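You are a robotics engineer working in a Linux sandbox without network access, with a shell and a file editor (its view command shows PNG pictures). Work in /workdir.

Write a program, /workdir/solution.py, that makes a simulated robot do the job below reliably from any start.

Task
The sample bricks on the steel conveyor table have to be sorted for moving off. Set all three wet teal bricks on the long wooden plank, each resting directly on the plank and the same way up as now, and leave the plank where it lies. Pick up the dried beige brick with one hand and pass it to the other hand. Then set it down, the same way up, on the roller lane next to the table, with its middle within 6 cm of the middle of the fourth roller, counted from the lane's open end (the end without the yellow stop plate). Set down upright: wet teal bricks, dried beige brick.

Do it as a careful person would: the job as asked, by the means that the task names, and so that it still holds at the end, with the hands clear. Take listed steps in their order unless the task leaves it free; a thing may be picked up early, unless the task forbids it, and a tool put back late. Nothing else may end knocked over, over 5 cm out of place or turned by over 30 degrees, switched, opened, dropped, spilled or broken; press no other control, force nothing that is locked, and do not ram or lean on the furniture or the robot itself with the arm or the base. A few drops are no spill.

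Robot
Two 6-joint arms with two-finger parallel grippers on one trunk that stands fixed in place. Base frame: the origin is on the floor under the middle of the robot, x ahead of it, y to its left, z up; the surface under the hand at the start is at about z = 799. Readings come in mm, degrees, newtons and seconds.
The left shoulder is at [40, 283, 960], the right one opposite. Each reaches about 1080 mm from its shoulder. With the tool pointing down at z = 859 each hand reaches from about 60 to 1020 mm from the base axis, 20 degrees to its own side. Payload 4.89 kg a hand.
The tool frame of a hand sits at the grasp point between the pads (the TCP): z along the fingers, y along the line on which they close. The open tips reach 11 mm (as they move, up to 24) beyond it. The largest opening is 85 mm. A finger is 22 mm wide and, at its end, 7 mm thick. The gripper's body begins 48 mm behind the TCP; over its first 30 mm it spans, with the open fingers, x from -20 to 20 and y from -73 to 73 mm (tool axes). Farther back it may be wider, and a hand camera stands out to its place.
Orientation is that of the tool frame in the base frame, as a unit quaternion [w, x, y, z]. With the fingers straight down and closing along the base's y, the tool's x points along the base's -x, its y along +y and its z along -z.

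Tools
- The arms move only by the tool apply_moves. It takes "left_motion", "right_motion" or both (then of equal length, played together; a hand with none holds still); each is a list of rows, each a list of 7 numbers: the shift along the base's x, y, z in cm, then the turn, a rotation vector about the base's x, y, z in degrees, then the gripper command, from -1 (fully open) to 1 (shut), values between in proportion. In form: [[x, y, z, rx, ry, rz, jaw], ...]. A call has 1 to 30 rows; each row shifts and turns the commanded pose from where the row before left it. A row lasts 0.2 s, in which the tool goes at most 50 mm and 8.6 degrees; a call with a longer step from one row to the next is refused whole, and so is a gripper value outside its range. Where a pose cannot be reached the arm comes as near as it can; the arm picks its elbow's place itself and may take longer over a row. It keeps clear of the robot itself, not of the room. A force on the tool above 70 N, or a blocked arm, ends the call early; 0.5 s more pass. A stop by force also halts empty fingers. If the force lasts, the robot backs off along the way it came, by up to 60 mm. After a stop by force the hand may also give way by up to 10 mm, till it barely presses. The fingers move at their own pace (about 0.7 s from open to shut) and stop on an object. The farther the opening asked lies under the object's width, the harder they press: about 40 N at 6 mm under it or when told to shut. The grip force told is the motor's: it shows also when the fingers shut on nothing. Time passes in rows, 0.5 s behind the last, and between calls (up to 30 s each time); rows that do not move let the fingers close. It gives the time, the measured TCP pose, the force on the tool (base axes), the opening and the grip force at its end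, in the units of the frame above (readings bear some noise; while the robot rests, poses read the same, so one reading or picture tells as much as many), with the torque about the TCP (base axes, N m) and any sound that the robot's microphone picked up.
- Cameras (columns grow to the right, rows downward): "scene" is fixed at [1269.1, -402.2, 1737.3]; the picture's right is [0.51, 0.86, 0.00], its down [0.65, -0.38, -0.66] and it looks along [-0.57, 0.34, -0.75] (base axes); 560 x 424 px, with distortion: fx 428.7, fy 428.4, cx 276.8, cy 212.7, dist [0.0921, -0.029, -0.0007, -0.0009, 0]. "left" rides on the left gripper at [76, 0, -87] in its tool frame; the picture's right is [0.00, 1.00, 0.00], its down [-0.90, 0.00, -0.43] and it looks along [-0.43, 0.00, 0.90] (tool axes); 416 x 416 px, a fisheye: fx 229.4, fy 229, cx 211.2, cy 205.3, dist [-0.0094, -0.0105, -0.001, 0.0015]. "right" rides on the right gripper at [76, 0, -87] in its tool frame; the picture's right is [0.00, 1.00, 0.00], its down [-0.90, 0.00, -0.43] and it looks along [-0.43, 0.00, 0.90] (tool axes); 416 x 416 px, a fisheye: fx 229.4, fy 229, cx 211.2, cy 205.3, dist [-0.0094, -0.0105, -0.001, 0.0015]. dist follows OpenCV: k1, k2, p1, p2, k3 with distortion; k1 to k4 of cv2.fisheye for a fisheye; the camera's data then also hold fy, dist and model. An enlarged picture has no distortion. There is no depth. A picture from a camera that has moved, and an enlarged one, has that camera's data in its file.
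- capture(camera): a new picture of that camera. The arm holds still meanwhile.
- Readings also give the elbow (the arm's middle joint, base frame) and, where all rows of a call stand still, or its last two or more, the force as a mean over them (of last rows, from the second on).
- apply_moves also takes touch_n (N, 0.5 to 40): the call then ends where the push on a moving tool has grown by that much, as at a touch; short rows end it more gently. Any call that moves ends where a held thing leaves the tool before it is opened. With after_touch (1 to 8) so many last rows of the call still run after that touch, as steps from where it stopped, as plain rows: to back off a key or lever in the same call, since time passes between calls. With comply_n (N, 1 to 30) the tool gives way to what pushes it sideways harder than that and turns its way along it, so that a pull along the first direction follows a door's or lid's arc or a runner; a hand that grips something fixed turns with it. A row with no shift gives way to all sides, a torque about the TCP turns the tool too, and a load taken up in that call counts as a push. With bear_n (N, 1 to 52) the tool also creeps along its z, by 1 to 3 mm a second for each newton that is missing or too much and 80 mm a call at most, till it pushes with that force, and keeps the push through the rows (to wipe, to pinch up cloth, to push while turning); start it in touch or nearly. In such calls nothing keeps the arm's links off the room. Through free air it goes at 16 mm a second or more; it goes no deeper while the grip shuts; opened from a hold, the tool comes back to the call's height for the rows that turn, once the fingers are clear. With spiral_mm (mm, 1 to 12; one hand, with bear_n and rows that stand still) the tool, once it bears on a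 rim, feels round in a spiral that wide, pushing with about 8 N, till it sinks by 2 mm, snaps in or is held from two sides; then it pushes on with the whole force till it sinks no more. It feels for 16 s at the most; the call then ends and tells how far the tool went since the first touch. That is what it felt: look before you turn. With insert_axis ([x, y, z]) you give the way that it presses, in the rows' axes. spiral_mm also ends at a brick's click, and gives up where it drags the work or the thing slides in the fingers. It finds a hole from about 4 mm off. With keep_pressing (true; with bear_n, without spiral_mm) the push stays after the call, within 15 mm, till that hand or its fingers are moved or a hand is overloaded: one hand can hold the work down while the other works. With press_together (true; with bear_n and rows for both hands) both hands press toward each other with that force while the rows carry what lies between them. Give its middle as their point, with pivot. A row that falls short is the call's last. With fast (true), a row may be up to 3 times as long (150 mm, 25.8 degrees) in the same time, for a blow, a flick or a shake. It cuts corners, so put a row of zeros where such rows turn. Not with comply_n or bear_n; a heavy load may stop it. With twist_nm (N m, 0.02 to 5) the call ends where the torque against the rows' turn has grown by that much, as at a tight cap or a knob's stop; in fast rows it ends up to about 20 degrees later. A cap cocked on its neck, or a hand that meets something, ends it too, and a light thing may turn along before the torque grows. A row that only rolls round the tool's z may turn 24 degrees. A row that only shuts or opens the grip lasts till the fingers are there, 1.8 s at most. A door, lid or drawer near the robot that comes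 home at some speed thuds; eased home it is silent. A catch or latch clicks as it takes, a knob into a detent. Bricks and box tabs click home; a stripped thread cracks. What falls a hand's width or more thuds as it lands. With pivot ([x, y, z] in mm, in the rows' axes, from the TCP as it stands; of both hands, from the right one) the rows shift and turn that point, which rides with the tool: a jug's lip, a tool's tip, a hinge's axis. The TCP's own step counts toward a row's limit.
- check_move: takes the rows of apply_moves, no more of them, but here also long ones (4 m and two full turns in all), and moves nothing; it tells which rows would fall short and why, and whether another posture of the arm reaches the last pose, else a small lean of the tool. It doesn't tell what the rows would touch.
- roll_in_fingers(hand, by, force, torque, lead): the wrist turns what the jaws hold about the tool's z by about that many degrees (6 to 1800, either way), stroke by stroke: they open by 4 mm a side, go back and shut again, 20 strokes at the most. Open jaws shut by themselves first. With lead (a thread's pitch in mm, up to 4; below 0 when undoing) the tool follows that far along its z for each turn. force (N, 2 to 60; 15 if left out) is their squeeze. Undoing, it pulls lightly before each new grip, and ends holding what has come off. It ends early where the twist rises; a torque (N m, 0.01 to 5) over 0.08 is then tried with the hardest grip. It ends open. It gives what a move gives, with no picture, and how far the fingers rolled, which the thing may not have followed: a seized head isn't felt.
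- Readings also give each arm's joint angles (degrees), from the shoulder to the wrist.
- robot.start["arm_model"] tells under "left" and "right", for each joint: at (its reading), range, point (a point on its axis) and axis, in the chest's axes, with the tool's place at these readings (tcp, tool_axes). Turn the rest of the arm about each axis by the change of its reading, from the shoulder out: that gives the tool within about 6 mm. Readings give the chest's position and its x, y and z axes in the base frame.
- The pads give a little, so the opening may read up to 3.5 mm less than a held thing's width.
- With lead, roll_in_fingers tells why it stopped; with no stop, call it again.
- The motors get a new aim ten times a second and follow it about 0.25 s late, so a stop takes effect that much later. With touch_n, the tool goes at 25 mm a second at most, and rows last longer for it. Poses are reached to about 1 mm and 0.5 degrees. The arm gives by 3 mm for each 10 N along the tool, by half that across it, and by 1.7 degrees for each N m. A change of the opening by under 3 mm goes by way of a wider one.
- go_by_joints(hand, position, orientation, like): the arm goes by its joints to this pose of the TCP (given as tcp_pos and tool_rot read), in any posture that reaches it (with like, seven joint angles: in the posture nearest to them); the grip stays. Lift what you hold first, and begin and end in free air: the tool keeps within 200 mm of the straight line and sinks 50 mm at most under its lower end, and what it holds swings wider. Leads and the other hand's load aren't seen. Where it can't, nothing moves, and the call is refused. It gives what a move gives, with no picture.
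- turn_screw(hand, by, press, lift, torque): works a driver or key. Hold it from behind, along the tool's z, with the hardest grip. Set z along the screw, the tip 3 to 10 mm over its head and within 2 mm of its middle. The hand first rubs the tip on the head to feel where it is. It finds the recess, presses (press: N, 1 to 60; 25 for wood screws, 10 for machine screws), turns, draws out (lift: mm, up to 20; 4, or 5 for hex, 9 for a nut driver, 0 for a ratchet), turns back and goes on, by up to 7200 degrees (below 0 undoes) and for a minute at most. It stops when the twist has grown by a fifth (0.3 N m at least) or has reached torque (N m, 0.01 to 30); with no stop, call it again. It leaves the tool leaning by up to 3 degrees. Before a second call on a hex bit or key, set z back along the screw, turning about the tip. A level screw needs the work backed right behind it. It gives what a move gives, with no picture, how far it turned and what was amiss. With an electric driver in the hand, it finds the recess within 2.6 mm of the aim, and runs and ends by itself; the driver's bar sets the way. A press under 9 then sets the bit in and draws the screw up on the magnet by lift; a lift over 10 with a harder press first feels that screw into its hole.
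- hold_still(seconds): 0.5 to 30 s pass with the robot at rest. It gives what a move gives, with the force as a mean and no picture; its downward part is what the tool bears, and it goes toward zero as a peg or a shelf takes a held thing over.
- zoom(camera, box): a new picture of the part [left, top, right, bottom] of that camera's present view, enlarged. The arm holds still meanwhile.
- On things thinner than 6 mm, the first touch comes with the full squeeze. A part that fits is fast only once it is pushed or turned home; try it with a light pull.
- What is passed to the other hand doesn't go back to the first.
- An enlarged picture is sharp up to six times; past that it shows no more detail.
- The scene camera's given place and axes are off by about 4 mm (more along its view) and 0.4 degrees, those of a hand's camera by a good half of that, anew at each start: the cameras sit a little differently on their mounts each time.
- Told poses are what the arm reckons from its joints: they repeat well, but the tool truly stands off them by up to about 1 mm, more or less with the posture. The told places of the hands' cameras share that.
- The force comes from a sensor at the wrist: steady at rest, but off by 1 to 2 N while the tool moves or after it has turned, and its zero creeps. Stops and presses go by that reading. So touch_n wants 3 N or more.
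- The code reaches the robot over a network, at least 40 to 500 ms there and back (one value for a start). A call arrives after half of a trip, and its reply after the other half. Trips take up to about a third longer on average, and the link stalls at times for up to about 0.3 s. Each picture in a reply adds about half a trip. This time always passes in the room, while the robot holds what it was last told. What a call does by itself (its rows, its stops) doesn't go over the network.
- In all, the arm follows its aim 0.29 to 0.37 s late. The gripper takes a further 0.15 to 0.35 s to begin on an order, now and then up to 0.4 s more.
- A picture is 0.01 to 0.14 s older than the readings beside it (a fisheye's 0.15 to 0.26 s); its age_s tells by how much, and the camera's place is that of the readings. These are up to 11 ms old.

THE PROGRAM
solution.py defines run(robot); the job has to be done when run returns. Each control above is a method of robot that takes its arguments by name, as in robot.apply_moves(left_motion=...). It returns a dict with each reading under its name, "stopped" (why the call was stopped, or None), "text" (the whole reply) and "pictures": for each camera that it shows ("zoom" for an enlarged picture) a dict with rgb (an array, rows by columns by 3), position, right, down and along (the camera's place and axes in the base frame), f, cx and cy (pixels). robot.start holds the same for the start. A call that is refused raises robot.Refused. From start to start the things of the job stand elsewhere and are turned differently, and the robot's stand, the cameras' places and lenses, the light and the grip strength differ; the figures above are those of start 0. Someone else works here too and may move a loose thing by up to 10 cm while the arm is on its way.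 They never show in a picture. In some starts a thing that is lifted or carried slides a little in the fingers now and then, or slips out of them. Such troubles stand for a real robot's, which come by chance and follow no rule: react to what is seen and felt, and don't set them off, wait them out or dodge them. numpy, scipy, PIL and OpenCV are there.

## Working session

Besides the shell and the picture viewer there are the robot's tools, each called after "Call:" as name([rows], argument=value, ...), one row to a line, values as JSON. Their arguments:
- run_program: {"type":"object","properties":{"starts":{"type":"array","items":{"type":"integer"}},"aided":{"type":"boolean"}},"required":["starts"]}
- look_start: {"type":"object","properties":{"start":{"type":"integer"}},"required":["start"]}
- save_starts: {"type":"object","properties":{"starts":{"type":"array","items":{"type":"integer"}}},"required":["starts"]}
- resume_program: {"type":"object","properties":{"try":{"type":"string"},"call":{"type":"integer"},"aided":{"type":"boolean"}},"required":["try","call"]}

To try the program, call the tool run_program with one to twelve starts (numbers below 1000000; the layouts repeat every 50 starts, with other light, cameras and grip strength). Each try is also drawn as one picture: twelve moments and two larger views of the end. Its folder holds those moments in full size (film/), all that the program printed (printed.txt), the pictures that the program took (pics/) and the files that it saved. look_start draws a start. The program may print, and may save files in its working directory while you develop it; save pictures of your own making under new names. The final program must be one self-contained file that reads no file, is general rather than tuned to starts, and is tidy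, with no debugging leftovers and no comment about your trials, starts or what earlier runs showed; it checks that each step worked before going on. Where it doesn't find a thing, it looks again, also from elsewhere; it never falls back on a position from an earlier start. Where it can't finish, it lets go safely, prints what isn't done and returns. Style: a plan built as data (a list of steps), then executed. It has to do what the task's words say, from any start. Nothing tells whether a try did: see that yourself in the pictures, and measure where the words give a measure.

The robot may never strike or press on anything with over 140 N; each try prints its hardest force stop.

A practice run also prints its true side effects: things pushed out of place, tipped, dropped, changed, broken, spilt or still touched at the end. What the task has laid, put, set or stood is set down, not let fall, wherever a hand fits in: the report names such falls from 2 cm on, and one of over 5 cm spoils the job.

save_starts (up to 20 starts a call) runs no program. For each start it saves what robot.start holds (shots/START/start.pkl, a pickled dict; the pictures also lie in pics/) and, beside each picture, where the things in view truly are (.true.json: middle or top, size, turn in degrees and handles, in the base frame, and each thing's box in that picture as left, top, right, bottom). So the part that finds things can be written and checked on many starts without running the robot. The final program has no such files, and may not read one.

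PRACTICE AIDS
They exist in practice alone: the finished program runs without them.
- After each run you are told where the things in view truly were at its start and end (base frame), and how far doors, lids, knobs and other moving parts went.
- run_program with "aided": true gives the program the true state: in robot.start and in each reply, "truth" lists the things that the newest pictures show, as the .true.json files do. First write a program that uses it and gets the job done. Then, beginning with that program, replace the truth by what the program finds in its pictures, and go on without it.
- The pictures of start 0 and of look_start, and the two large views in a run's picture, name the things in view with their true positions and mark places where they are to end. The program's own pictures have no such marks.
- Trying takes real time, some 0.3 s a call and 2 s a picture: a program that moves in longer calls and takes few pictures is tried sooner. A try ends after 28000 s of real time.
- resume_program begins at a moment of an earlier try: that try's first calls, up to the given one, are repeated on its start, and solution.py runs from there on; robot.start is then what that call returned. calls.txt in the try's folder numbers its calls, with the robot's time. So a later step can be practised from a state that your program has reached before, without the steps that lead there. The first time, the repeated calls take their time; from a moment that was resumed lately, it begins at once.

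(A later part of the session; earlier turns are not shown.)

```bash
cd /workdir; cat parts/5_steps.py
```

```text
# ---------------------------------------------------------------- the job
# The dried brick is pinched from above beside its middle, so that there is room for both hands.
# The fingers point at its middle, and it is carried tilted so that it hangs straight below them.
# Fingers too weak for that carry it by its middle hole instead, each hand from its own side.

HANG = Grip(along=100.0, height=94.0, lean=27.0)
HOOKS = {"left": Hook(across=25.0, yaw=0.0, roll=-90.0), "right": Hook(across=-26.0, yaw=0.0, roll=90.0)}
WEAK_SQUEEZE, MOST_PINCHES = 27.0, 3
CARRY_GAP = 22.0
LEAST_DEPTH = 11.0
PARKED = [520, 450, 1250, 0, 0, 0]
# An arm gives under load: a hand aims higher as it takes weight on, and lower as it sheds it.
LIFT_SAG = 6.0
SWING_SAG = {"left": -3.0, "right": 5.0}


def hanging(xy, yaw, tilt, lowest, roll=0.0):
    """The dried brick with its front end lowered by tilt."""
    brick = Box(DRY, *xy, 0, yaw, -tilt, roll)
    return brick._replace(z=lowest - brick.bottom)


class Job:
    """What is known of the job's state, and the steps that take it further."""

    def __init__(self, robot):
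        self.arms = Arms(robot)
        self.eyes = Eyes(robot, self.arms)
        self.scene = None
        self.known_table = np.zeros((0, 2))
        self.grips = {}
        self.squeeze, self.pinches = np.inf, 0
        self.weak = self.passed = self.set_down = False

    @property
    def loaded(self):
        return [brick for brick in self.scene.wet if brick.bottom > TABLE + PLANK[2] / 2]

    @property
    def delivered(self):
        return self.set_down and np.linalg.norm(self.scene.dry.xy - self.scene.roller) < 40

    @property
    def carrier(self):
        """The left hand picks the dried brick up; once it has been passed on, only the right one does."""
        return "right" if self.passed else "left"

    @property
    def aisle(self):
        """Up to this x the dried brick's middle can go, turned any way, past the plank and the bricks on it."""
        return min(box.corners[:, 0].min() for box in (*self.scene.wet, self.scene.plank)) - 165

    def look_over(self):
        """Finds all things anew. The table is known to reach as far as they have been seen to stand on it."""
        scene = self.scene = self.eyes.survey()
        corners = np.vstack([box.corners[:, :2] for box in (*scene.wet, scene.plank)])
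        beside_lane = scene.lane.corners[:, 0].min(), scene.plank.y
        points = np.vstack([self.known_table, corners, scene.dry.corners[:, :2].clip([-np.inf, corners[:, 1].min()]),
                            beside_lane])
        self.known_table = np.array([points.min(0), points.max(0)])
        if not self.passed:
            self.weak |= self.squeeze < WEAK_SQUEEZE or self.pinches >= MOST_PINCHES

    # -- holding

    def take_hold(self, hand, brick, grip):
        """Closes a hand on a resting brick, looking at it twice on the way. Returns the brick as last seen."""
        self.arms.travel({hand: backed(grip.on(brick), 130)})
        brick = self.eyes.check_brick(hand, brick)
        self.arms.move({hand: [backed(grip.on(brick), 55)]})
        brick = self.eyes.check_brick(hand, brick)
        self.close_on(hand, brick, grip)
        return brick

    def close_on(self, hand, brick, grip):
        self.arms.open_around(hand, grip.width(brick.size))
        self.arms.move({hand: [backed(grip.on(brick), 40), grip.on(brick)]}, speed=5, touch_n=7)
        self.arms.set_jaw(hand, SHUT)
        if abs(self.arms.width(hand) - grip.width(brick.size)) > 5:
            raise Trouble("the fingers did not close on the brick")
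        self.grips[hand], self.squeeze = grip, self.arms.squeeze(hand)

    def require_load(self, hand, least):
        if not self.arms.holds(hand) or self.arms.load(hand) < least:
            raise Trouble("the brick no longer hangs in the hand")

    def check_grip(self, hand, size, least_depth, *cameras):
        grip = self.grips[hand] = self.eyes.check_grip(hand, size, self.grips[hand], *cameras)
        if grip.depth(size) < least_depth:
            raise Trouble("the brick has slid to the finger tips and needs a new grip")
        return grip

    def persist(self, hand, size, motion):
        """Makes a motion with a held brick. A slide in the fingers stops it; it goes on with the grip as it is then."""
        for _ in range(5):
            with suppress(Trouble):
                return motion(self.grips[hand])
            self.require_load(hand, 0)
            self.check_grip(hand, size, -np.inf)
        raise Trouble("the hand keeps being stopped")

    def put_down(self, hand):
        self.arms.relax(hand, rounds=25)
        self.arms.release(hand)
        self.grips.pop(hand, None)

    def let_go(self):
        """Draws empty hands off first, then sets down what is still held."""
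        arms = self.arms
        holders = sorted(filter(arms.holds, SIDE), key=arms.load)
        for hand in [hand for hand in SIDE if hand not in holders] + holders:
            with suppress(Trouble):
                if hand in holders[-1:]:
                    self.level(hand)
                    self.put_down(hand)
                elif arms.jaw[hand] != OPEN or arms.pose(hand)[2] < CLEAR_HEIGHT + 100:
                    arms.release(hand)
        self.grips.clear()

    def level(self, hand):
        """Turns a hooked brick upright."""
        if isinstance(self.grips.get(hand), Hook):
            brick = self.held(hand)
            with suppress(Trouble):
                self.arms.move({hand: [self.grips[hand].on(brick._replace(roll=0))]}, speed=8)

    # -- the wet bricks

    def load_wet_brick(self):
        """Wheels one more wet brick up to the plank and over its edge, and rocks it down onto it."""
        scene, arms, hand = self.scene, self.arms, "left"
        waiting = [brick for brick in scene.wet if brick.bottom < TABLE + PLANK[2] / 2]
        plan = plan_hauls(waiting, self.loaded, scene.plank, [scene.dry, scene.lane], self.known_table + [[-3], [0]])
        if not plan:
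            raise Trouble("no way leads to a free place on the plank")
        haul, tilt = plan[0], travel_tilt(plan[0].brick)
        brick = self.take_hold(hand, haul.brick, haul.grip)

        rise = np.linspace(brick.tilt, tilt, 5)
        arms.move({hand: [lifted(haul.grip.pose(brick.rear[:2], brick.yaw, t), min(t, 5)) for t in rise]}, speed=7)
        self.require_load(hand, 8)
        way = fine(haul.route + np.r_[brick.rear[:2] - haul.route[0, :2], 0])
        for leg in np.array_split(way, math.ceil(len(way) / 14)):
            arms.move({hand: self.grips[hand].pose(leg[:, :2], leg[:, 2], tilt)}, speed=14)
            self.require_load(hand, 8)
            grip = self.check_grip(hand, WET, LEAST_DEPTH)

        self.eyes.check_plank(hand, [*self.eyes.others(brick), grip.held(WET, arms.pose(hand))])
        arms.move({hand: ramp(scene.plank, way[-1, :2], grip, haul.overhang, tilt)}, speed=12)
        self.require_load(hand, 8)
        arms.move({hand: rock_down(scene.plank, way[-1, :2], grip, haul.overhang, haul.lean)}, speed=7)
        self.put_down(hand)

    # -- the dried brick

    def held(self, hand):
        return self.grips[hand].held(DRY, self.arms.pose(hand))

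    def carry(self, hand, xy, yaw, lowest, least_depth, speed=12, roll=0):
        """Takes the hanging brick to a place, and looks at the grip after each leg of the way."""
        brick = self.held(hand)
        legs = math.ceil(np.linalg.norm(np.r_[xy - brick.xy, 4 * (yaw - brick.yaw), 1]) / 320)
        for *place, heading in np.linspace(placing(brick), [*xy, yaw], legs + 1)[1:]:
            self.persist(hand, DRY, lambda grip: self.arms.move(
                {hand: [grip.on(hanging(place, heading, grip.lean, lowest, roll))]}, speed))
            self.require_load(hand, 16)
            self.check_grip(hand, DRY, least_depth)

    def carry_to_aisle(self):
        brick = self.held("left")
        self.carry("left", (min(brick.x, self.aisle), brick.y), brick.yaw, TABLE + CARRY_GAP, 3)

    def join_in(self, grip, yaw):
        """Closes the right hand on the brick that the left one holds. Returns the brick as last seen."""
        pose = grip.on(self.held("left").facing(yaw))
        self.arms.travel({"right": backed(pose, 130)})
        self.arms.move({"right": [backed(pose, 55)]})
        self.require_load("left", 16)
        self.check_grip("left", DRY, -3, "right")
        brick = self.held("left").facing(yaw)
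        self.close_on("right", brick, grip)
        return brick

    def leave_to_right(self):
        """The left hand gives up the weight, lets go and draws off."""
        arms = self.arms
        arms.relax("left")
        self.require_load("right", 14)
        arms.open_around("left", arms.width("left"))
        del self.grips["left"]
        self.require_load("right", 16)
        self.passed = True
        pose = arms.pose("left")
        for goal, speed in ((lifted(backed(pose, 55), 3), 10), (lifted(backed(pose, 130), 30), 25), (PARKED, 40)):
            self.persist("right", DRY, lambda _: arms.move({"left": [goal]}, speed))
        arms.jaw["left"] = OPEN
        self.check_grip("right", DRY, 0)

    def carry_over_rail(self, roll=0):
        """Takes the brick along the aisle to the lane, and raises it above the lane's rail."""
        brick, lane = self.held("right"), self.scene.lane
        self.carry("right", (brick.x, min(brick.y, lane.y + 340)), 0, RAIL_TOP, 0, roll=roll)
        self.carry("right", (brick.x, min(brick.y, lane.y + 250)), 0, RAIL_TOP + CARRY_GAP, 4, roll=roll)

    # -- the dried brick, pinched from above

    def pinch_dried_brick(self):
        hand, wanted = self.carrier, 0 if self.passed else -90
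        options = []
        for yaw in (wrap(self.scene.dry.yaw), wrap(self.scene.dry.yaw + 180)):
            brick = self.scene.dry.facing(yaw)
            poses = HANG.on(brick), backed(HANG.on(brick), 130), HANG.on(hanging(brick.xy, yaw, HANG.lean, RAIL_TOP))
            if spare_reach(hand, poses).min() > 16:
                camera = strip(brick.xy, yaw, -170, 0, 80)
                crowded = min(gap(camera, other.footprint) for other in self.scene.wet) < 10
                options.append((crowded, abs(yaw - wanted), yaw))
        self.set_down, self.pinches = False, self.pinches + 1
        if not options:
            raise Trouble("the dried brick is out of reach")
        brick = self.take_hold(hand, self.scene.dry.facing(min(options)[2]), HANG)
        rise = [HANG.on(hanging(brick.xy, brick.yaw, t, TABLE + LIFT_SAG)) for t in np.linspace(0, HANG.lean, 7)]
        self.arms.move({hand: rise}, speed=6)
        self.carry(hand, brick.xy, brick.yaw, TABLE + CARRY_GAP, 0, speed=3)

    def swing_over(self, brick):
        """Both hands turn the brick about its middle, till it hangs straight below the right one."""
        angles = np.linspace(0, -self.arms.pose("right")[4], 13)
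        swings = Rotation.from_rotvec(angles[:, None] * brick.axes[1], degrees=True)
        paths = {}
        for hand in SIDE:
            pose = self.arms.pose(hand)
            places = brick.middle + swings.apply(pose[:3] - brick.middle)
            places[:, 2] += SWING_SAG[hand] * angles / (2 * HANG.lean)
            paths[hand] = np.c_[places, (swings * turn(pose)).as_euler("ZYX", degrees=True)]
        self.arms.move(paths, speed=14)

    def pass_pinched_brick(self):
        """The hands meet low over the free front of the table, hold the brick together, and swing it over."""
        self.carry_to_aisle()
        self.carry("left", (min(self.aisle, 560), self.scene.lane.y + 400), -90, RAIL_TOP, 3)
        brick = self.join_in(HANG, 90)
        self.persist("right", DRY, lambda _: self.swing_over(brick))
        self.leave_to_right()

    def set_pinched_brick(self):
        """Sets the brick's low end on the rollers, and then lowers the other one."""
        def over_goal(tilt):
            return self.scene.roller + [DRY[0] / 2 + 4 - unit(tilt) @ [DRY[0], -DRY[2]] / 2, 0]

        self.carry_over_rail()
        self.carry("right", over_goal(self.grips["right"].lean), 0, RAIL_TOP + CARRY_GAP, -np.inf)
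        self.carry("right", over_goal(self.grips["right"].lean), 0, TABLE + 12, -np.inf, speed=4)
        grip = self.grips["right"]
        tilts = np.linspace(grip.lean, 0, 7)
        self.arms.move({"right": [grip.on(hanging(over_goal(t), 0, t, TABLE + 2)) for t in tilts]}, speed=6)
        self.put_down("right")
        self.set_down = True

    # -- the dried brick, hooked by its middle hole

    def can_hook(self):
        """Whether a level hand can get at the brick's side."""
        hand, brick = self.carrier, self.scene.dry.facing(0)
        pose, room = HOOKS[hand].on(brick), strip(brick.xy, brick.yaw + 90 * SIDE[hand], 0, 450, 200)
        return (abs(brick.yaw) < 30 and spare_reach(hand, [pose, backed(pose, 130)]).min() > 16
                and all(gap(room, box.footprint) > 0 for box in (*self.scene.wet, self.scene.plank)))

    def turn_dried_brick(self):
        """Slides the brick round on the table, bearing a part of its weight."""
        hand, grip = self.carrier, Grip(DRY[0] / 2, DRY[2] - GRIP_DEPTH, 0)
        brick = self.take_hold(hand, self.scene.dry.facing(0), grip)
        clear = brick._replace(x=min(brick.x, self.aisle + 20, 560))
        y, yaw = (self.scene.lane.y + 270, 15) if self.passed else (np.clip(brick.y, 380, 600), 0)
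        way = brick, clear, clear._replace(y=y, yaw=yaw)
        self.arms.move({hand: [lifted(grip.on(box), LIFT_SAG) for box in way]}, speed=10)
        self.put_down(hand)

    def hook_dried_brick(self):
        self.set_down = False
        brick = self.take_hold(self.carrier, self.scene.dry.facing(0), HOOKS[self.carrier])
        self.carry(self.carrier, brick.xy, brick.yaw, TABLE + CARRY_GAP, 0, speed=3)

    def pass_hooked_brick(self):
        """The brick is offered leaning toward the right hand, which keeps that arm's wrist off the table."""
        self.carry_to_aisle()
        self.carry("left", (min(self.aisle, 520), 250), 0, TABLE + 45, 0, roll=-12)
        self.join_in(HOOKS["right"], 0)
        self.leave_to_right()

    def set_hooked_brick(self):
        """The brick leans on the way, so that the hand never points along the axes of the arm's own joints."""
        self.carry_over_rail(roll=-25)
        self.carry("right", self.scene.roller, 0, RAIL_TOP + CARRY_GAP, -np.inf, roll=-15)
        self.carry("right", self.scene.roller, 0, TABLE + 12, -np.inf, speed=6)
        self.put_down("right")
        self.set_down = True


Step = namedtuple("Step", "what action is_done")

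WET_STEPS = [
    Step("set the first wet brick on the plank", Job.load_wet_brick, lambda job: len(job.loaded) >= 1),
    Step("set the second wet brick on the plank", Job.load_wet_brick, lambda job: len(job.loaded) >= 2),
    Step("set the third wet brick on the plank", Job.load_wet_brick, lambda job: len(job.loaded) >= 3),
]
PLAN = WET_STEPS + [
    Step("pick up the dried brick", Job.pinch_dried_brick, lambda job: job.grips or job.delivered),
    Step("pass the dried brick to the other hand", Job.pass_pinched_brick, lambda job: job.passed),
    Step("set the dried brick on the fourth roller", Job.set_pinched_brick, lambda job: job.delivered),
]
PLAN_FOR_WEAK_FINGERS = WET_STEPS + [
    Step("turn the dried brick", Job.turn_dried_brick, lambda job: job.grips or job.delivered or job.can_hook()),
    Step("pick up the dried brick", Job.hook_dried_brick, lambda job: job.grips or job.delivered),
    Step("pass the dried brick to the other hand", Job.pass_hooked_brick, lambda job: job.passed),
    Step("set the dried brick on the fourth roller", Job.set_hooked_brick, lambda job: job.delivered),
]
MOST_TURNS, MOST_SETBACKS = 40, 9


def run(robot):
    job, to_do, setbacks = Job(robot), PLAN, Counter()
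    for _ in range(MOST_TURNS):
        try:
            if not job.grips:
                job.look_over()
            to_do = [step for step in (PLAN_FOR_WEAK_FINGERS if job.weak else PLAN) if not step.is_done(job)]
            if not to_do:
                return
            to_do[0].action(job)
        except (Trouble, robot.Refused) as trouble:
            print(f"While trying to {to_do[0].what}: {trouble}")
            job.let_go()
            setbacks[to_do[0]] += 1
            if setbacks[to_do[0]] == MOST_SETBACKS:
                break
    job.let_go()
    print("Not done:", "; ".join(step.what for step in to_do))
```

```bash
cd /workdir; cat parts/4_eyes.py parts/4a_vision.py; cat dev/links.py
```

```text
Scene = namedtuple("Scene", "wet dry plank roller lane")

# Where the hands look from: the usual round, and further rounds for when something is not found.
LOOKOUTS = (
    ({"left": [660, 110, 1250, -80, 0, 0], "right": [560, -350, 1200, 0, 0, 0]},
     {"left": [640, 380, 1250, 0, -12, 0]},
     {"left": [660, 640, 1250, 80, 0, 0], "right": [380, -450, 1200, 0, 0, 0]}),
    ({"left": [620, 780, 1200, -20, -8, 0], "right": [620, -300, 1250, 0, -8, 0]},
     {"left": [700, 330, 1220, 70, 0, 0], "right": [500, -400, 1250, 0, -8, 0]},
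     {"left": [560, 450, 1230, -30, -15, 0]}),
)


class Eyes:
    """Finds the things of the job, and checks on them while the hands work."""

    def __init__(self, robot, arms):
        self.robot, self.arms = robot, arms
        self.fitter = Fitter()
        self.scene = Scene([], None, None, None, None)

    def look(self, *cameras):
        return [View(camera, self.robot.capture(camera=camera)["pictures"][camera],
                     self.arms.pose(camera) if camera in SIDE else None) for camera in cameras]

    def survey(self):
        views = []
        for lookouts in LOOKOUTS:
            for goals in lookouts:
                self.arms.travel(goals)
                views += self.look(*goals)
            views += self.look("scene")
            missing = self.make_out(views)
            if not missing:
                return self.scene
        raise Trouble(f"cannot find {missing}")

    def rated(self, views, shape, guesses, boxes):
        """The boxes that the guesses lead to and that stand clear of the others, each with its rating, best first."""
        fits = [self.fitter.fit(views, [shape], [guess], boxes) for guess in guesses]
        return sorted(((rating, box) for (box,), (rating,) in fits if not any(map(box.meets, boxes))),
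                      key=lambda fit: -fit[0])

    def find_wet(self, views, guesses, plank):
        wet = []
        for rating, box in self.rated(views, resting(WET, plank), guesses, []):
            top = box.middle + columns(*np.meshgrid([-0.4, 0, 0.4], [-0.3, 0, 0.3]), 0.5) * WET @ box.axes
            if rating > 0.45 and teal(views, self.fitter.mounts, top).mean() > 0.4 and not any(map(box.meets, wet)):
                wet.append(box)
        return wet[:3]

    def find_one(self, views, size, least, last, boxes, allowed=None):
        guesses = outline_guesses(views, self.fitter.mounts, size, TABLE + size[2], 8, boxes, allowed=allowed)
        fits = self.rated(views, resting(size), guesses + ([placing(last)] if last else []), boxes)
        return fits[0][1] if fits and fits[0][0] > least else None

    def make_out(self, views):
        """Finds all things in the views and keeps them as the scene; or names one that is missing."""
        last, mounts = self.scene, self.fitter.mounts
        rollers = [last.roller] + [find_fourth_roller(view, mounts) for view in views if view.camera == "right"]
        roller = next((place for place in rollers if place is not None), None)
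        if roller is None:
            return "the lane's fourth roller"
        lane = Box.standing(LANE, roller + [LANE[0] / 2 - 3.5 * ROLLER_PITCH, 0], 0)
        guesses = [placing(brick) for brick in last.wet]
        for level in (TABLE + WET[2], TABLE + PLANK[2] + WET[2]):
            bonus = teal(views, mounts, GRID + [0, 0, level]) / 2
            guesses += outline_guesses(views, mounts, WET, level, 7, bonus=bonus)
        wet = self.find_wet(views, guesses, last.plank)
        dry = self.find_one(views, DRY, 0.68, last.dry, wet)
        if dry is None:
            return "the dried brick standing upright"
        plank = self.find_one(views, PLANK, 0.5, last.plank, [*wet, dry], lambda spot: gap(spot, lane.footprint) > -60)
        if plank is None:
            return "the plank"
        if last.plank is None or np.linalg.norm(plank.xy - last.plank.xy) > 10:
            wet = self.find_wet(views, guesses, plank)
        if len(wet) < 3:
            return "three wet bricks standing upright"
        shapes = [resting(WET, plank)] * 3 + [resting(DRY)]
        (*wet, dry), _ = self.fitter.fit(views, shapes, [placing(box) for box in (*wet, dry)], learn=True)
        (plank,), _ = self.fitter.fit(views, [resting(PLANK)], [placing(plank)], [*wet, dry], reaches=(5, 3, 3))
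        self.scene = Scene(wet, dry, plank, roller, lane)
        return None

    def others(self, box):
        """The bricks of the scene apart from this one."""
        return sorted([*self.scene.wet, self.scene.dry], key=lambda brick: np.linalg.norm(brick.xy - box.xy))[1:]

    def confirm(self, views, box, shape, boxes):
        """The box as the views show it, unless they show it clearly better at some other place."""
        guesses = outline_guesses(views, self.fitter.mounts, box.size, box.top, 3, boxes,
                                  allowed=lambda spot: np.linalg.norm(spot[:, :2] - box.xy, axis=1) < 130)
        (here,), (rating,) = self.fitter.fit(views, [shape], [placing(box)], boxes)
        here = here.facing(box.yaw)
        better = [there for elsewhere, there in self.rated(views, shape, guesses, boxes) if elsewhere > rating + 0.06]
        for seen in (here, *better[:1]):
            if rating < 0.25 or np.linalg.norm(seen.xy - box.xy) > 16 or abs(wrap(seen.yaw - box.yaw, 90)) > 4:
                raise Trouble("something has been moved")
        return here

    def check_brick(self, hand, brick):
        return self.confirm(self.look(hand, "scene"), brick, resting(brick.size, self.scene.plank), self.others(brick))

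    def check_plank(self, hand, bricks):
        self.confirm(self.look(hand, "scene"), self.scene.plank, resting(PLANK), bricks)

    def check_grip(self, hand, size, grip, *cameras):
        """How a held brick now lies in the fingers."""
        pose, views = self.arms.pose(hand), self.look(hand, "scene", *cameras)

        def shape(values):
            return grip._make(values).held(size, pose)

        def ranked(guesses, reaches):
            fits = [self.fitter.fit(views, [shape], [guess], reaches=reaches) for guess in guesses]
            return sorted(((rating, grip.of(brick, pose)) for (brick,), (rating,) in fits), key=lambda fit: -fit[0])

        likely = [guess for _, guess in ranked(grip.slips(shape(grip)), ())[:8]]
        rating, seen = ranked(likely, (6, 4, 3, 2, 2))[0]
        return seen if rating > 0.4 else grip

# ---------------------------------------------------------------- seeing

CAMERAS = ("scene", "left", "right")
MOUNT_PLAY = ([3, 3, 5, 5, 5, 5], [2, 2, 2, 3, 3, 3], [2, 2, 2, 3, 3, 3])
CELL = 4.0
GRID = columns(*np.meshgrid(np.arange(200, 1200, CELL), np.arange(-720, 1160, CELL), indexing="ij"), 0)


def sample(image, uv):
    uv = uv.astype(np.float32)
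    return cv2.remap(image, uv[..., 0], uv[..., 1], cv2.INTER_LINEAR, borderMode=cv2.BORDER_REPLICATE)


class View:
    """A picture with its camera. A mount is that camera's shift (mm) and turn (mrad) from its told place."""

    def __init__(self, camera, picture, hand_pose=None):
        self.camera, self.index, self.lens, self.hand_pose = camera, CAMERAS.index(camera), picture, hand_pose
        self.eye = np.array(picture["position"], float)
        self.axes = np.array([picture[axis] for axis in ("right", "down", "along")], float)
        self.colour = cv2.GaussianBlur(np.log(picture["rgb"].astype(np.float32) + 12), (0, 0), 0.7)

    def project(self, points, mounts):
        mount = mounts[self.index]
        a, b, c = mount[3:] / 1000
        local = ((points - self.eye) @ self.axes.T - mount[:3]) @ np.array([[1, -c, b], [c, 1, -a], [-b, a, 1]])
        x, y, z = np.moveaxis(local, -1, 0)
        k = self.lens.get("dist", [0] * 5)
        if self.lens.get("model") == "fisheye":
            r = np.hypot(x, y) + 1e-9
            angle = np.arctan2(r, z)
            scale = angle * np.polyval([*k[3::-1], 1], angle ** 2) / r
            u, v = x * scale, y * scale
        else:
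            x, y = np.clip([x / np.maximum(z, 1), y / np.maximum(z, 1)], -1.1, 1.1)
            r2 = x * x + y * y
            scale = np.polyval([k[4], k[1], k[0], 1], r2)
            u = x * scale + 2 * k[2] * x * y + k[3] * (r2 + 2 * x * x)
            v = y * scale + 2 * k[3] * x * y + k[2] * (r2 + 2 * y * y)
        return columns(self.lens["cx"] + self.lens["f"] * u, self.lens["cy"] + self.lens.get("fy", self.lens["f"]) * v)

    def sees(self, points, uv, boxes=()):
        """Which points are in the picture, and behind neither the camera's own fingers nor a box."""
        seen = np.all((uv > 3) & (uv < np.array(self.colour.shape[1::-1]) - 4), -1)
        if self.hand_pose is not None:
            seen &= np.hypot(uv[..., 0] - self.lens["cx"], uv[..., 1] - self.lens["cy"]) < 0.98 * self.lens["f"]
            tool = (turn(self.hand_pose) * FINGERS_DOWN).as_matrix()
            eye, rays = (self.eye - self.hand_pose[:3]) @ tool, (points - self.eye) @ tool
            share = (eye[0] - 12) / np.maximum(-rays[..., 0], 1e-6)
            _, y, z = np.moveaxis(eye + share[..., None] * rays, -1, 0)
            seen &= (share > 1) | ((z > -44) & (np.abs(y) < np.minimum(27, z + 66))) | (z > 22)
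        for box in boxes:
            seen &= ~box.hides(self.eye, points)
        return seen

    def plan(self, height, mounts, boxes=()):
        """The picture laid out on the grid at a height, and where it shows that level."""
        points = GRID + [0, 0, height]
        uv = self.project(points, mounts)
        return sample(self.colour, uv), self.sees(points, uv, boxes)


def outline_guesses(views, mounts, size, height, count, boxes=(), bonus=None, allowed=None):
    """The places and headings at which a rectangle at that height best follows the pictures' edges."""
    total, weight = 0, 0.4
    for view in views:
        image, seen = view.plan(height, mounts, boxes)
        dx, dy = (cv2.Sobel(image, -1, *order, scale=1 / 8) for order in ((0, 1), (1, 0)))
        tensor = np.dstack([(dx * dx - dy * dy).sum(-1), 2 * (dx * dy).sum(-1), (dx * dx + dy * dy).sum(-1)])
        tensor = cv2.GaussianBlur(tensor, (0, 0), 1.0)
        total = total + seen[..., None] * tensor[..., :2] / (tensor[..., 2:] + 0.02 ** 2)
        weight = weight + seen[..., None]
    grain = cv2.GaussianBlur((total / weight).astype(np.float32), (0, 0), 0.8)
    along, across = np.round(size[:2] / CELL / 2).astype(int)
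    span = int(np.hypot(*grain.shape[:2]))
    found = []
    for yaw in np.arange(-90, 90, 3.0) if size[0] > size[1] else np.arange(-24, 24.1, 1.0):
        spin = cv2.getRotationMatrix2D((grain.shape[1] / 2, grain.shape[0] / 2), -yaw, 1)
        spin[:, 2] += span / 2 - np.array(grain.shape[1::-1]) / 2
        facing = cv2.warpAffine((grain @ unit(2 * yaw)).astype(np.float32), spin, (span, span))
        ends, sides = cv2.blur(facing, (2 * across - 1, 1)), cv2.blur(-facing, (1, 2 * along - 1))
        ends, sides = np.sqrt(np.maximum(ends, 0) + 0.02), np.sqrt(np.maximum(sides, 0) + 0.02)
        score = sum(0.2 * np.roll(ends, sign * along, 0) + 0.3 * np.roll(sides, sign * across, 1) for sign in (1, -1))
        if bonus is not None:
            score += cv2.blur(cv2.warpAffine(bonus, spin, (span, span)), (2 * across - 1, 2 * along - 1))
        rows, cols = np.nonzero((score == cv2.dilate(score, np.ones((9, 9)))) & (score > 0.35))
        cells = columns(cols, rows, 1) @ cv2.invertAffineTransform(spin).T
        found.append(np.c_[score[rows, cols], GRID[0, 0, :2] + CELL * cells[:, ::-1], np.full(len(rows), yaw)])
    found = np.vstack(found)
    if allowed is not None:
        found = found[allowed(columns(*found[:, 1:].T, *size[:2]))]
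    guesses = []
    while len(found) and len(guesses) < count:
        best = found[np.argmax(found[:, 0]), 1:]
        guesses.append(best)
        found = found[(np.abs(found[:, 1:3] - best[:2]).max(1) > 16) | (np.abs(wrap(found[:, 3] - best[2], 90)) > 12)]
    return guesses


def teal(views, mounts, points):
    """How much like a wet brick the points look (0 to 1), taking the steel table as neutral."""
    total, count = 0, 0.3
    for view in views:
        steel = GRID[60:180:5, 150:380:5] + [0, 0, TABLE]
        uv = view.project(steel, mounts)
        colours = sample(view.colour, uv)[view.sees(steel, uv)]
        if len(colours) > 40:
            neutral = np.median(colours[colours[:, 1] >= np.median(colours[:, 1])], 0)
            uv = view.project(points, mounts)
            red, green, _ = np.moveaxis(sample(view.colour, uv) - neutral, -1, 0)
            seen = view.sees(points, uv)
            total, count = total + seen * np.clip((green - red - 0.03) / 0.05, 0, 1) * (green < -0.1), count + seen
    return np.float32(total / count)


def edge_pieces(box, eye):
    """Short runs of points, in the box's own axes, along those of its edges that face eye; and their weights."""
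    out = (eye - box.middle) @ box.axes.T
    shown = np.sign(out) * (np.abs(out) - box.size / 2 > 0)
    pieces, weights = [], []
    for axis, signs in itertools.product(range(3), itertools.product((-1, 1), repeat=2)):
        others = [n for n in range(3) if n != axis]
        if box.size[axis] < 30 or not np.any(shown[others] == signs):
            continue
        count = int(np.clip(box.size[axis] / 28, 3, 16))
        points = np.zeros((count, 5, 3))
        points[..., others] = signs * box.size[others] / 2
        points[..., axis] = np.linspace(-0.47, 0.47, count * 5).reshape(count, 5) * box.size[axis]
        pieces.append(points)
        weights += [(6.0 if axis < 2 and signs[1] > 0 else 2.0) / count] * count
    return np.concatenate(pieces), np.array(weights)


Edges = namedtuple("Edges", "points normals targets weights strength miss")


def find_edges(view, mounts, box, reach, boxes):
    """Looks across each visible piece of a box's edges, up to reach mm away, for the edge in the picture."""
    local, weights = edge_pieces(box, view.eye)
    points = box.middle + local @ box.axes
    uv = view.project(points, mounts)
    seen = view.sees(points, uv, boxes).all(1) & (np.linalg.norm(uv[:, -1] - uv[:, 0], axis=-1) > 2)
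    if not seen.any():
        return None
    local, weights, points, uv = local[seen], weights[seen], points[seen], uv[seen]
    normals = np.gradient(uv, axis=1)[..., ::-1] * [1, -1]
    normals /= np.linalg.norm(normals, axis=-1, keepdims=True)
    pixels_per_mm = view.lens["f"] / np.linalg.norm(points[:, 2] - view.eye, axis=-1)
    step = np.maximum(reach * pixels_per_mm / 8, 0.4)
    offsets = np.arange(-10, 11) * step[:, None]
    probes = uv[:, :, None] + normals[:, :, None] * offsets[:, None, :, None]
    profile = sample(view.colour, probes.reshape(len(uv), -1, 2)).reshape(len(uv), 5, -1, 3).mean(1)
    contrast = np.linalg.norm(profile[:, 2:] - profile[:, :-2], axis=-1) / np.minimum(step, 1.5)[:, None]
    peaks = (contrast[:, 1:-1] >= contrast[:, 2:]) & (contrast[:, 1:-1] >= contrast[:, :-2])
    rating = peaks * contrast[:, 1:-1] / (contrast[:, 1:-1] + 0.08) * np.exp(-np.arange(-8, 9) ** 2 / 100)
    rows, best = np.arange(len(uv)), rating.argmax(1) + 1
    before, peak, after = (contrast[rows, best + n] for n in (-1, 0, 1))
    shift = (best - 9 + np.clip((after - before) / (4 * peak - 2 * before - 2 * after + 1e-9), -0.5, 0.5)) * step
    strength = peaks.any(1) * peak ** 2 / (peak ** 2 + 0.05 ** 2)
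    noise = np.hypot(0.7, 0.25 * pixels_per_mm)
    targets = ((uv[:, 2] * normals[:, 2]).sum(-1) + shift) / noise
    return Edges(local[:, 2], normals[:, 2] / noise[:, None], targets, weights, strength, shift / noise)


class Fitter:
    """Fits boxes to pictures by their edges, and learns meanwhile how the cameras truly sit."""

    def __init__(self):
        self.mounts = np.zeros((3, 6))
        self.certainty = np.diag(1 / np.ravel(MOUNT_PLAY) ** 2)

    def fit(self, views, shapes, guesses, boxes=(), reaches=(12, 8, 5, 3, 3), learn=False):
        """Each shape makes a box of three numbers. Returns the boxes, and how well the pictures bear them out."""
        values = np.r_[self.mounts.ravel(), np.ravel(guesses)]

        def unpack(values, n):
            return values[:18].reshape(3, 6), shapes[n](values[18 + 3 * n:21 + 3 * n])

        def misses(view, edges, mounts, box):
            return (view.project(box.middle + edges.points @ box.axes, mounts) * edges.normals).sum(-1) - edges.targets

        def measure(reach):
            fitted = [unpack(values, n)[1] for n in range(len(shapes))]
            for view, (n, box) in itertools.product(views, enumerate(fitted)):
                edges = find_edges(view, unpack(values, n)[0], box, reach, [*boxes, *fitted[:n], *fitted[n + 1:]])
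                if edges is not None:
                    yield view, n, edges

        prior = np.diag(np.r_[np.zeros(18), np.full(len(values) - 18, 1e-3)])
        prior[:18, :18] = self.certainty
        for reach in reaches:
            slopes, errors, weights = [np.zeros((0, len(values)))], [[]], [[]]
            for view, n, edges in measure(reach):
                slope = np.zeros((len(edges.miss), len(values)))
                for column in [*range(6 * view.index, 6 * view.index + 6), *range(18 + 3 * n, 21 + 3 * n)]:
                    nudged = values + 0.01 * (np.arange(len(values)) == column)
                    slope[:, column] = (misses(view, edges, *unpack(nudged, n)) + edges.miss) / 0.01
                slopes.append(slope)
                errors.append(edges.miss)
                weights.append(edges.weights * edges.strength)
            slopes, errors, weights = map(np.concatenate, (slopes, errors, weights))
            pull = np.r_[self.certainty @ (self.mounts.ravel() - values[:18]), np.zeros(len(values) - 18)]
            change = np.zeros(len(values))
            for tolerance in (reach / 2, reach / 4, 1):
                trusted = slopes.T * weights / (1 + ((errors - slopes @ change) / max(tolerance, 1)) ** 2)
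                normal = trusted @ slopes + prior
                change = np.linalg.solve(normal, trusted @ errors + pull)
            values = values + change
        agreed, looked = np.zeros(len(shapes)), np.full(len(shapes), 4.0)
        for _, n, edges in measure(3):
            agreed[n] += edges.weights @ (edges.strength * np.exp(-edges.miss ** 2 / 3))
            looked[n] += edges.weights.sum()
        if learn:
            self.mounts, self.certainty = values[:18].reshape(3, 6), np.linalg.inv(np.linalg.inv(normal)[:18, :18])
        return [unpack(values, n)[1] for n in range(len(shapes))], agreed / looked


def resting(size, plank=None):
    return lambda values: at_rest(size, values[:2], values[2], plank)


def placing(box):
    return box.x, box.y, box.yaw


def find_fourth_roller(view, mounts):
    """The rollers show as a row of bright ridges; they are counted from the end without the yellow plate."""
    image, seen = view.plan(TABLE - ROLLER_RADIUS, mounts)
    pitch, length = round(ROLLER_PITCH / CELL), round(ROLLER_LENGTH / CELL) | 1
    grey = image.mean(-1)
    flanks = np.maximum(np.roll(grey, pitch // 2, 0), np.roll(grey, -(pitch // 2), 0))
    ridge = cv2.blur((np.clip(grey - flanks, -0.15, 0.15) * seen).astype(np.float32), (length, 1))
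    comb = sum(np.roll(ridge, -pitch * n, 0) for n in range(6)) / 6
    row, column = np.unravel_index(comb.argmax(), comb.shape)
    if comb[row, column] < 0.09:
        return None
    ends = []
    for step in (-pitch, pitch):
        end = row
        while 0 <= end + step < len(ridge) and ridge[end + step, column] > 0.35 * comb[row, column]:
            end += step
        beyond = np.clip(end + step * np.arange(1, 5), 0, len(ridge) - 1)
        red, green, blue = image[beyond, column - 12:column + 13].mean(1).T
        ends.append((np.max(((red + green) / 2 - blue) * seen[beyond, column]), seen[beyond[0], column], end, step))
    (plain, in_sight, first, outward), (yellow, *_) = sorted(ends)
    return GRID[first - 3 * outward, column, :2] if in_sight and yellow > plain + 0.4 else None

import pickle, sys, numpy as np
from scipy.spatial.transform import Rotation as R
np.set_printoptions(precision=0, suppress=True, linewidth=200)
st = pickle.load(open('shots/0/start.pkl','rb'))
L = pickle.load(open(sys.argv[1] + '/log.pkl','rb'))
def fk(hand, q):
    m = st['arm_model'][hand]; J = m['joints'] if isinstance(m, dict) else m
    T = np.eye(4); out = []
    for j, a in zip(J, q):
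        p = T[:3,:3] @ j['point'] + T[:3,3]; ax = T[:3,:3] @ j['axis']; out.append((p + [0,0,960], ax))
        Q = R.from_rotvec(ax * np.radians(a - j['at'])).as_matrix(); M = np.eye(4); M[:3,:3] = Q; M[:3,3] = p - Q @ p; T = M @ T
    return out, T[:3,:3] @ m['tcp'] + T[:3,3] + [0,0,960]
if len(sys.argv) > 2: print(st['arm_model']['right'])
for t, h, q, pose in L['joints']:
    if abs(pose[5]) > 30:
        o, tcp = fk(h, q)
        print(f'{t:.0f}', h[0], pose, np.array(q), 'tcp', tcp - pose[:3], *[p for p, a in o[-4:]], np.round(o[-2][1], 1).tolist())
```

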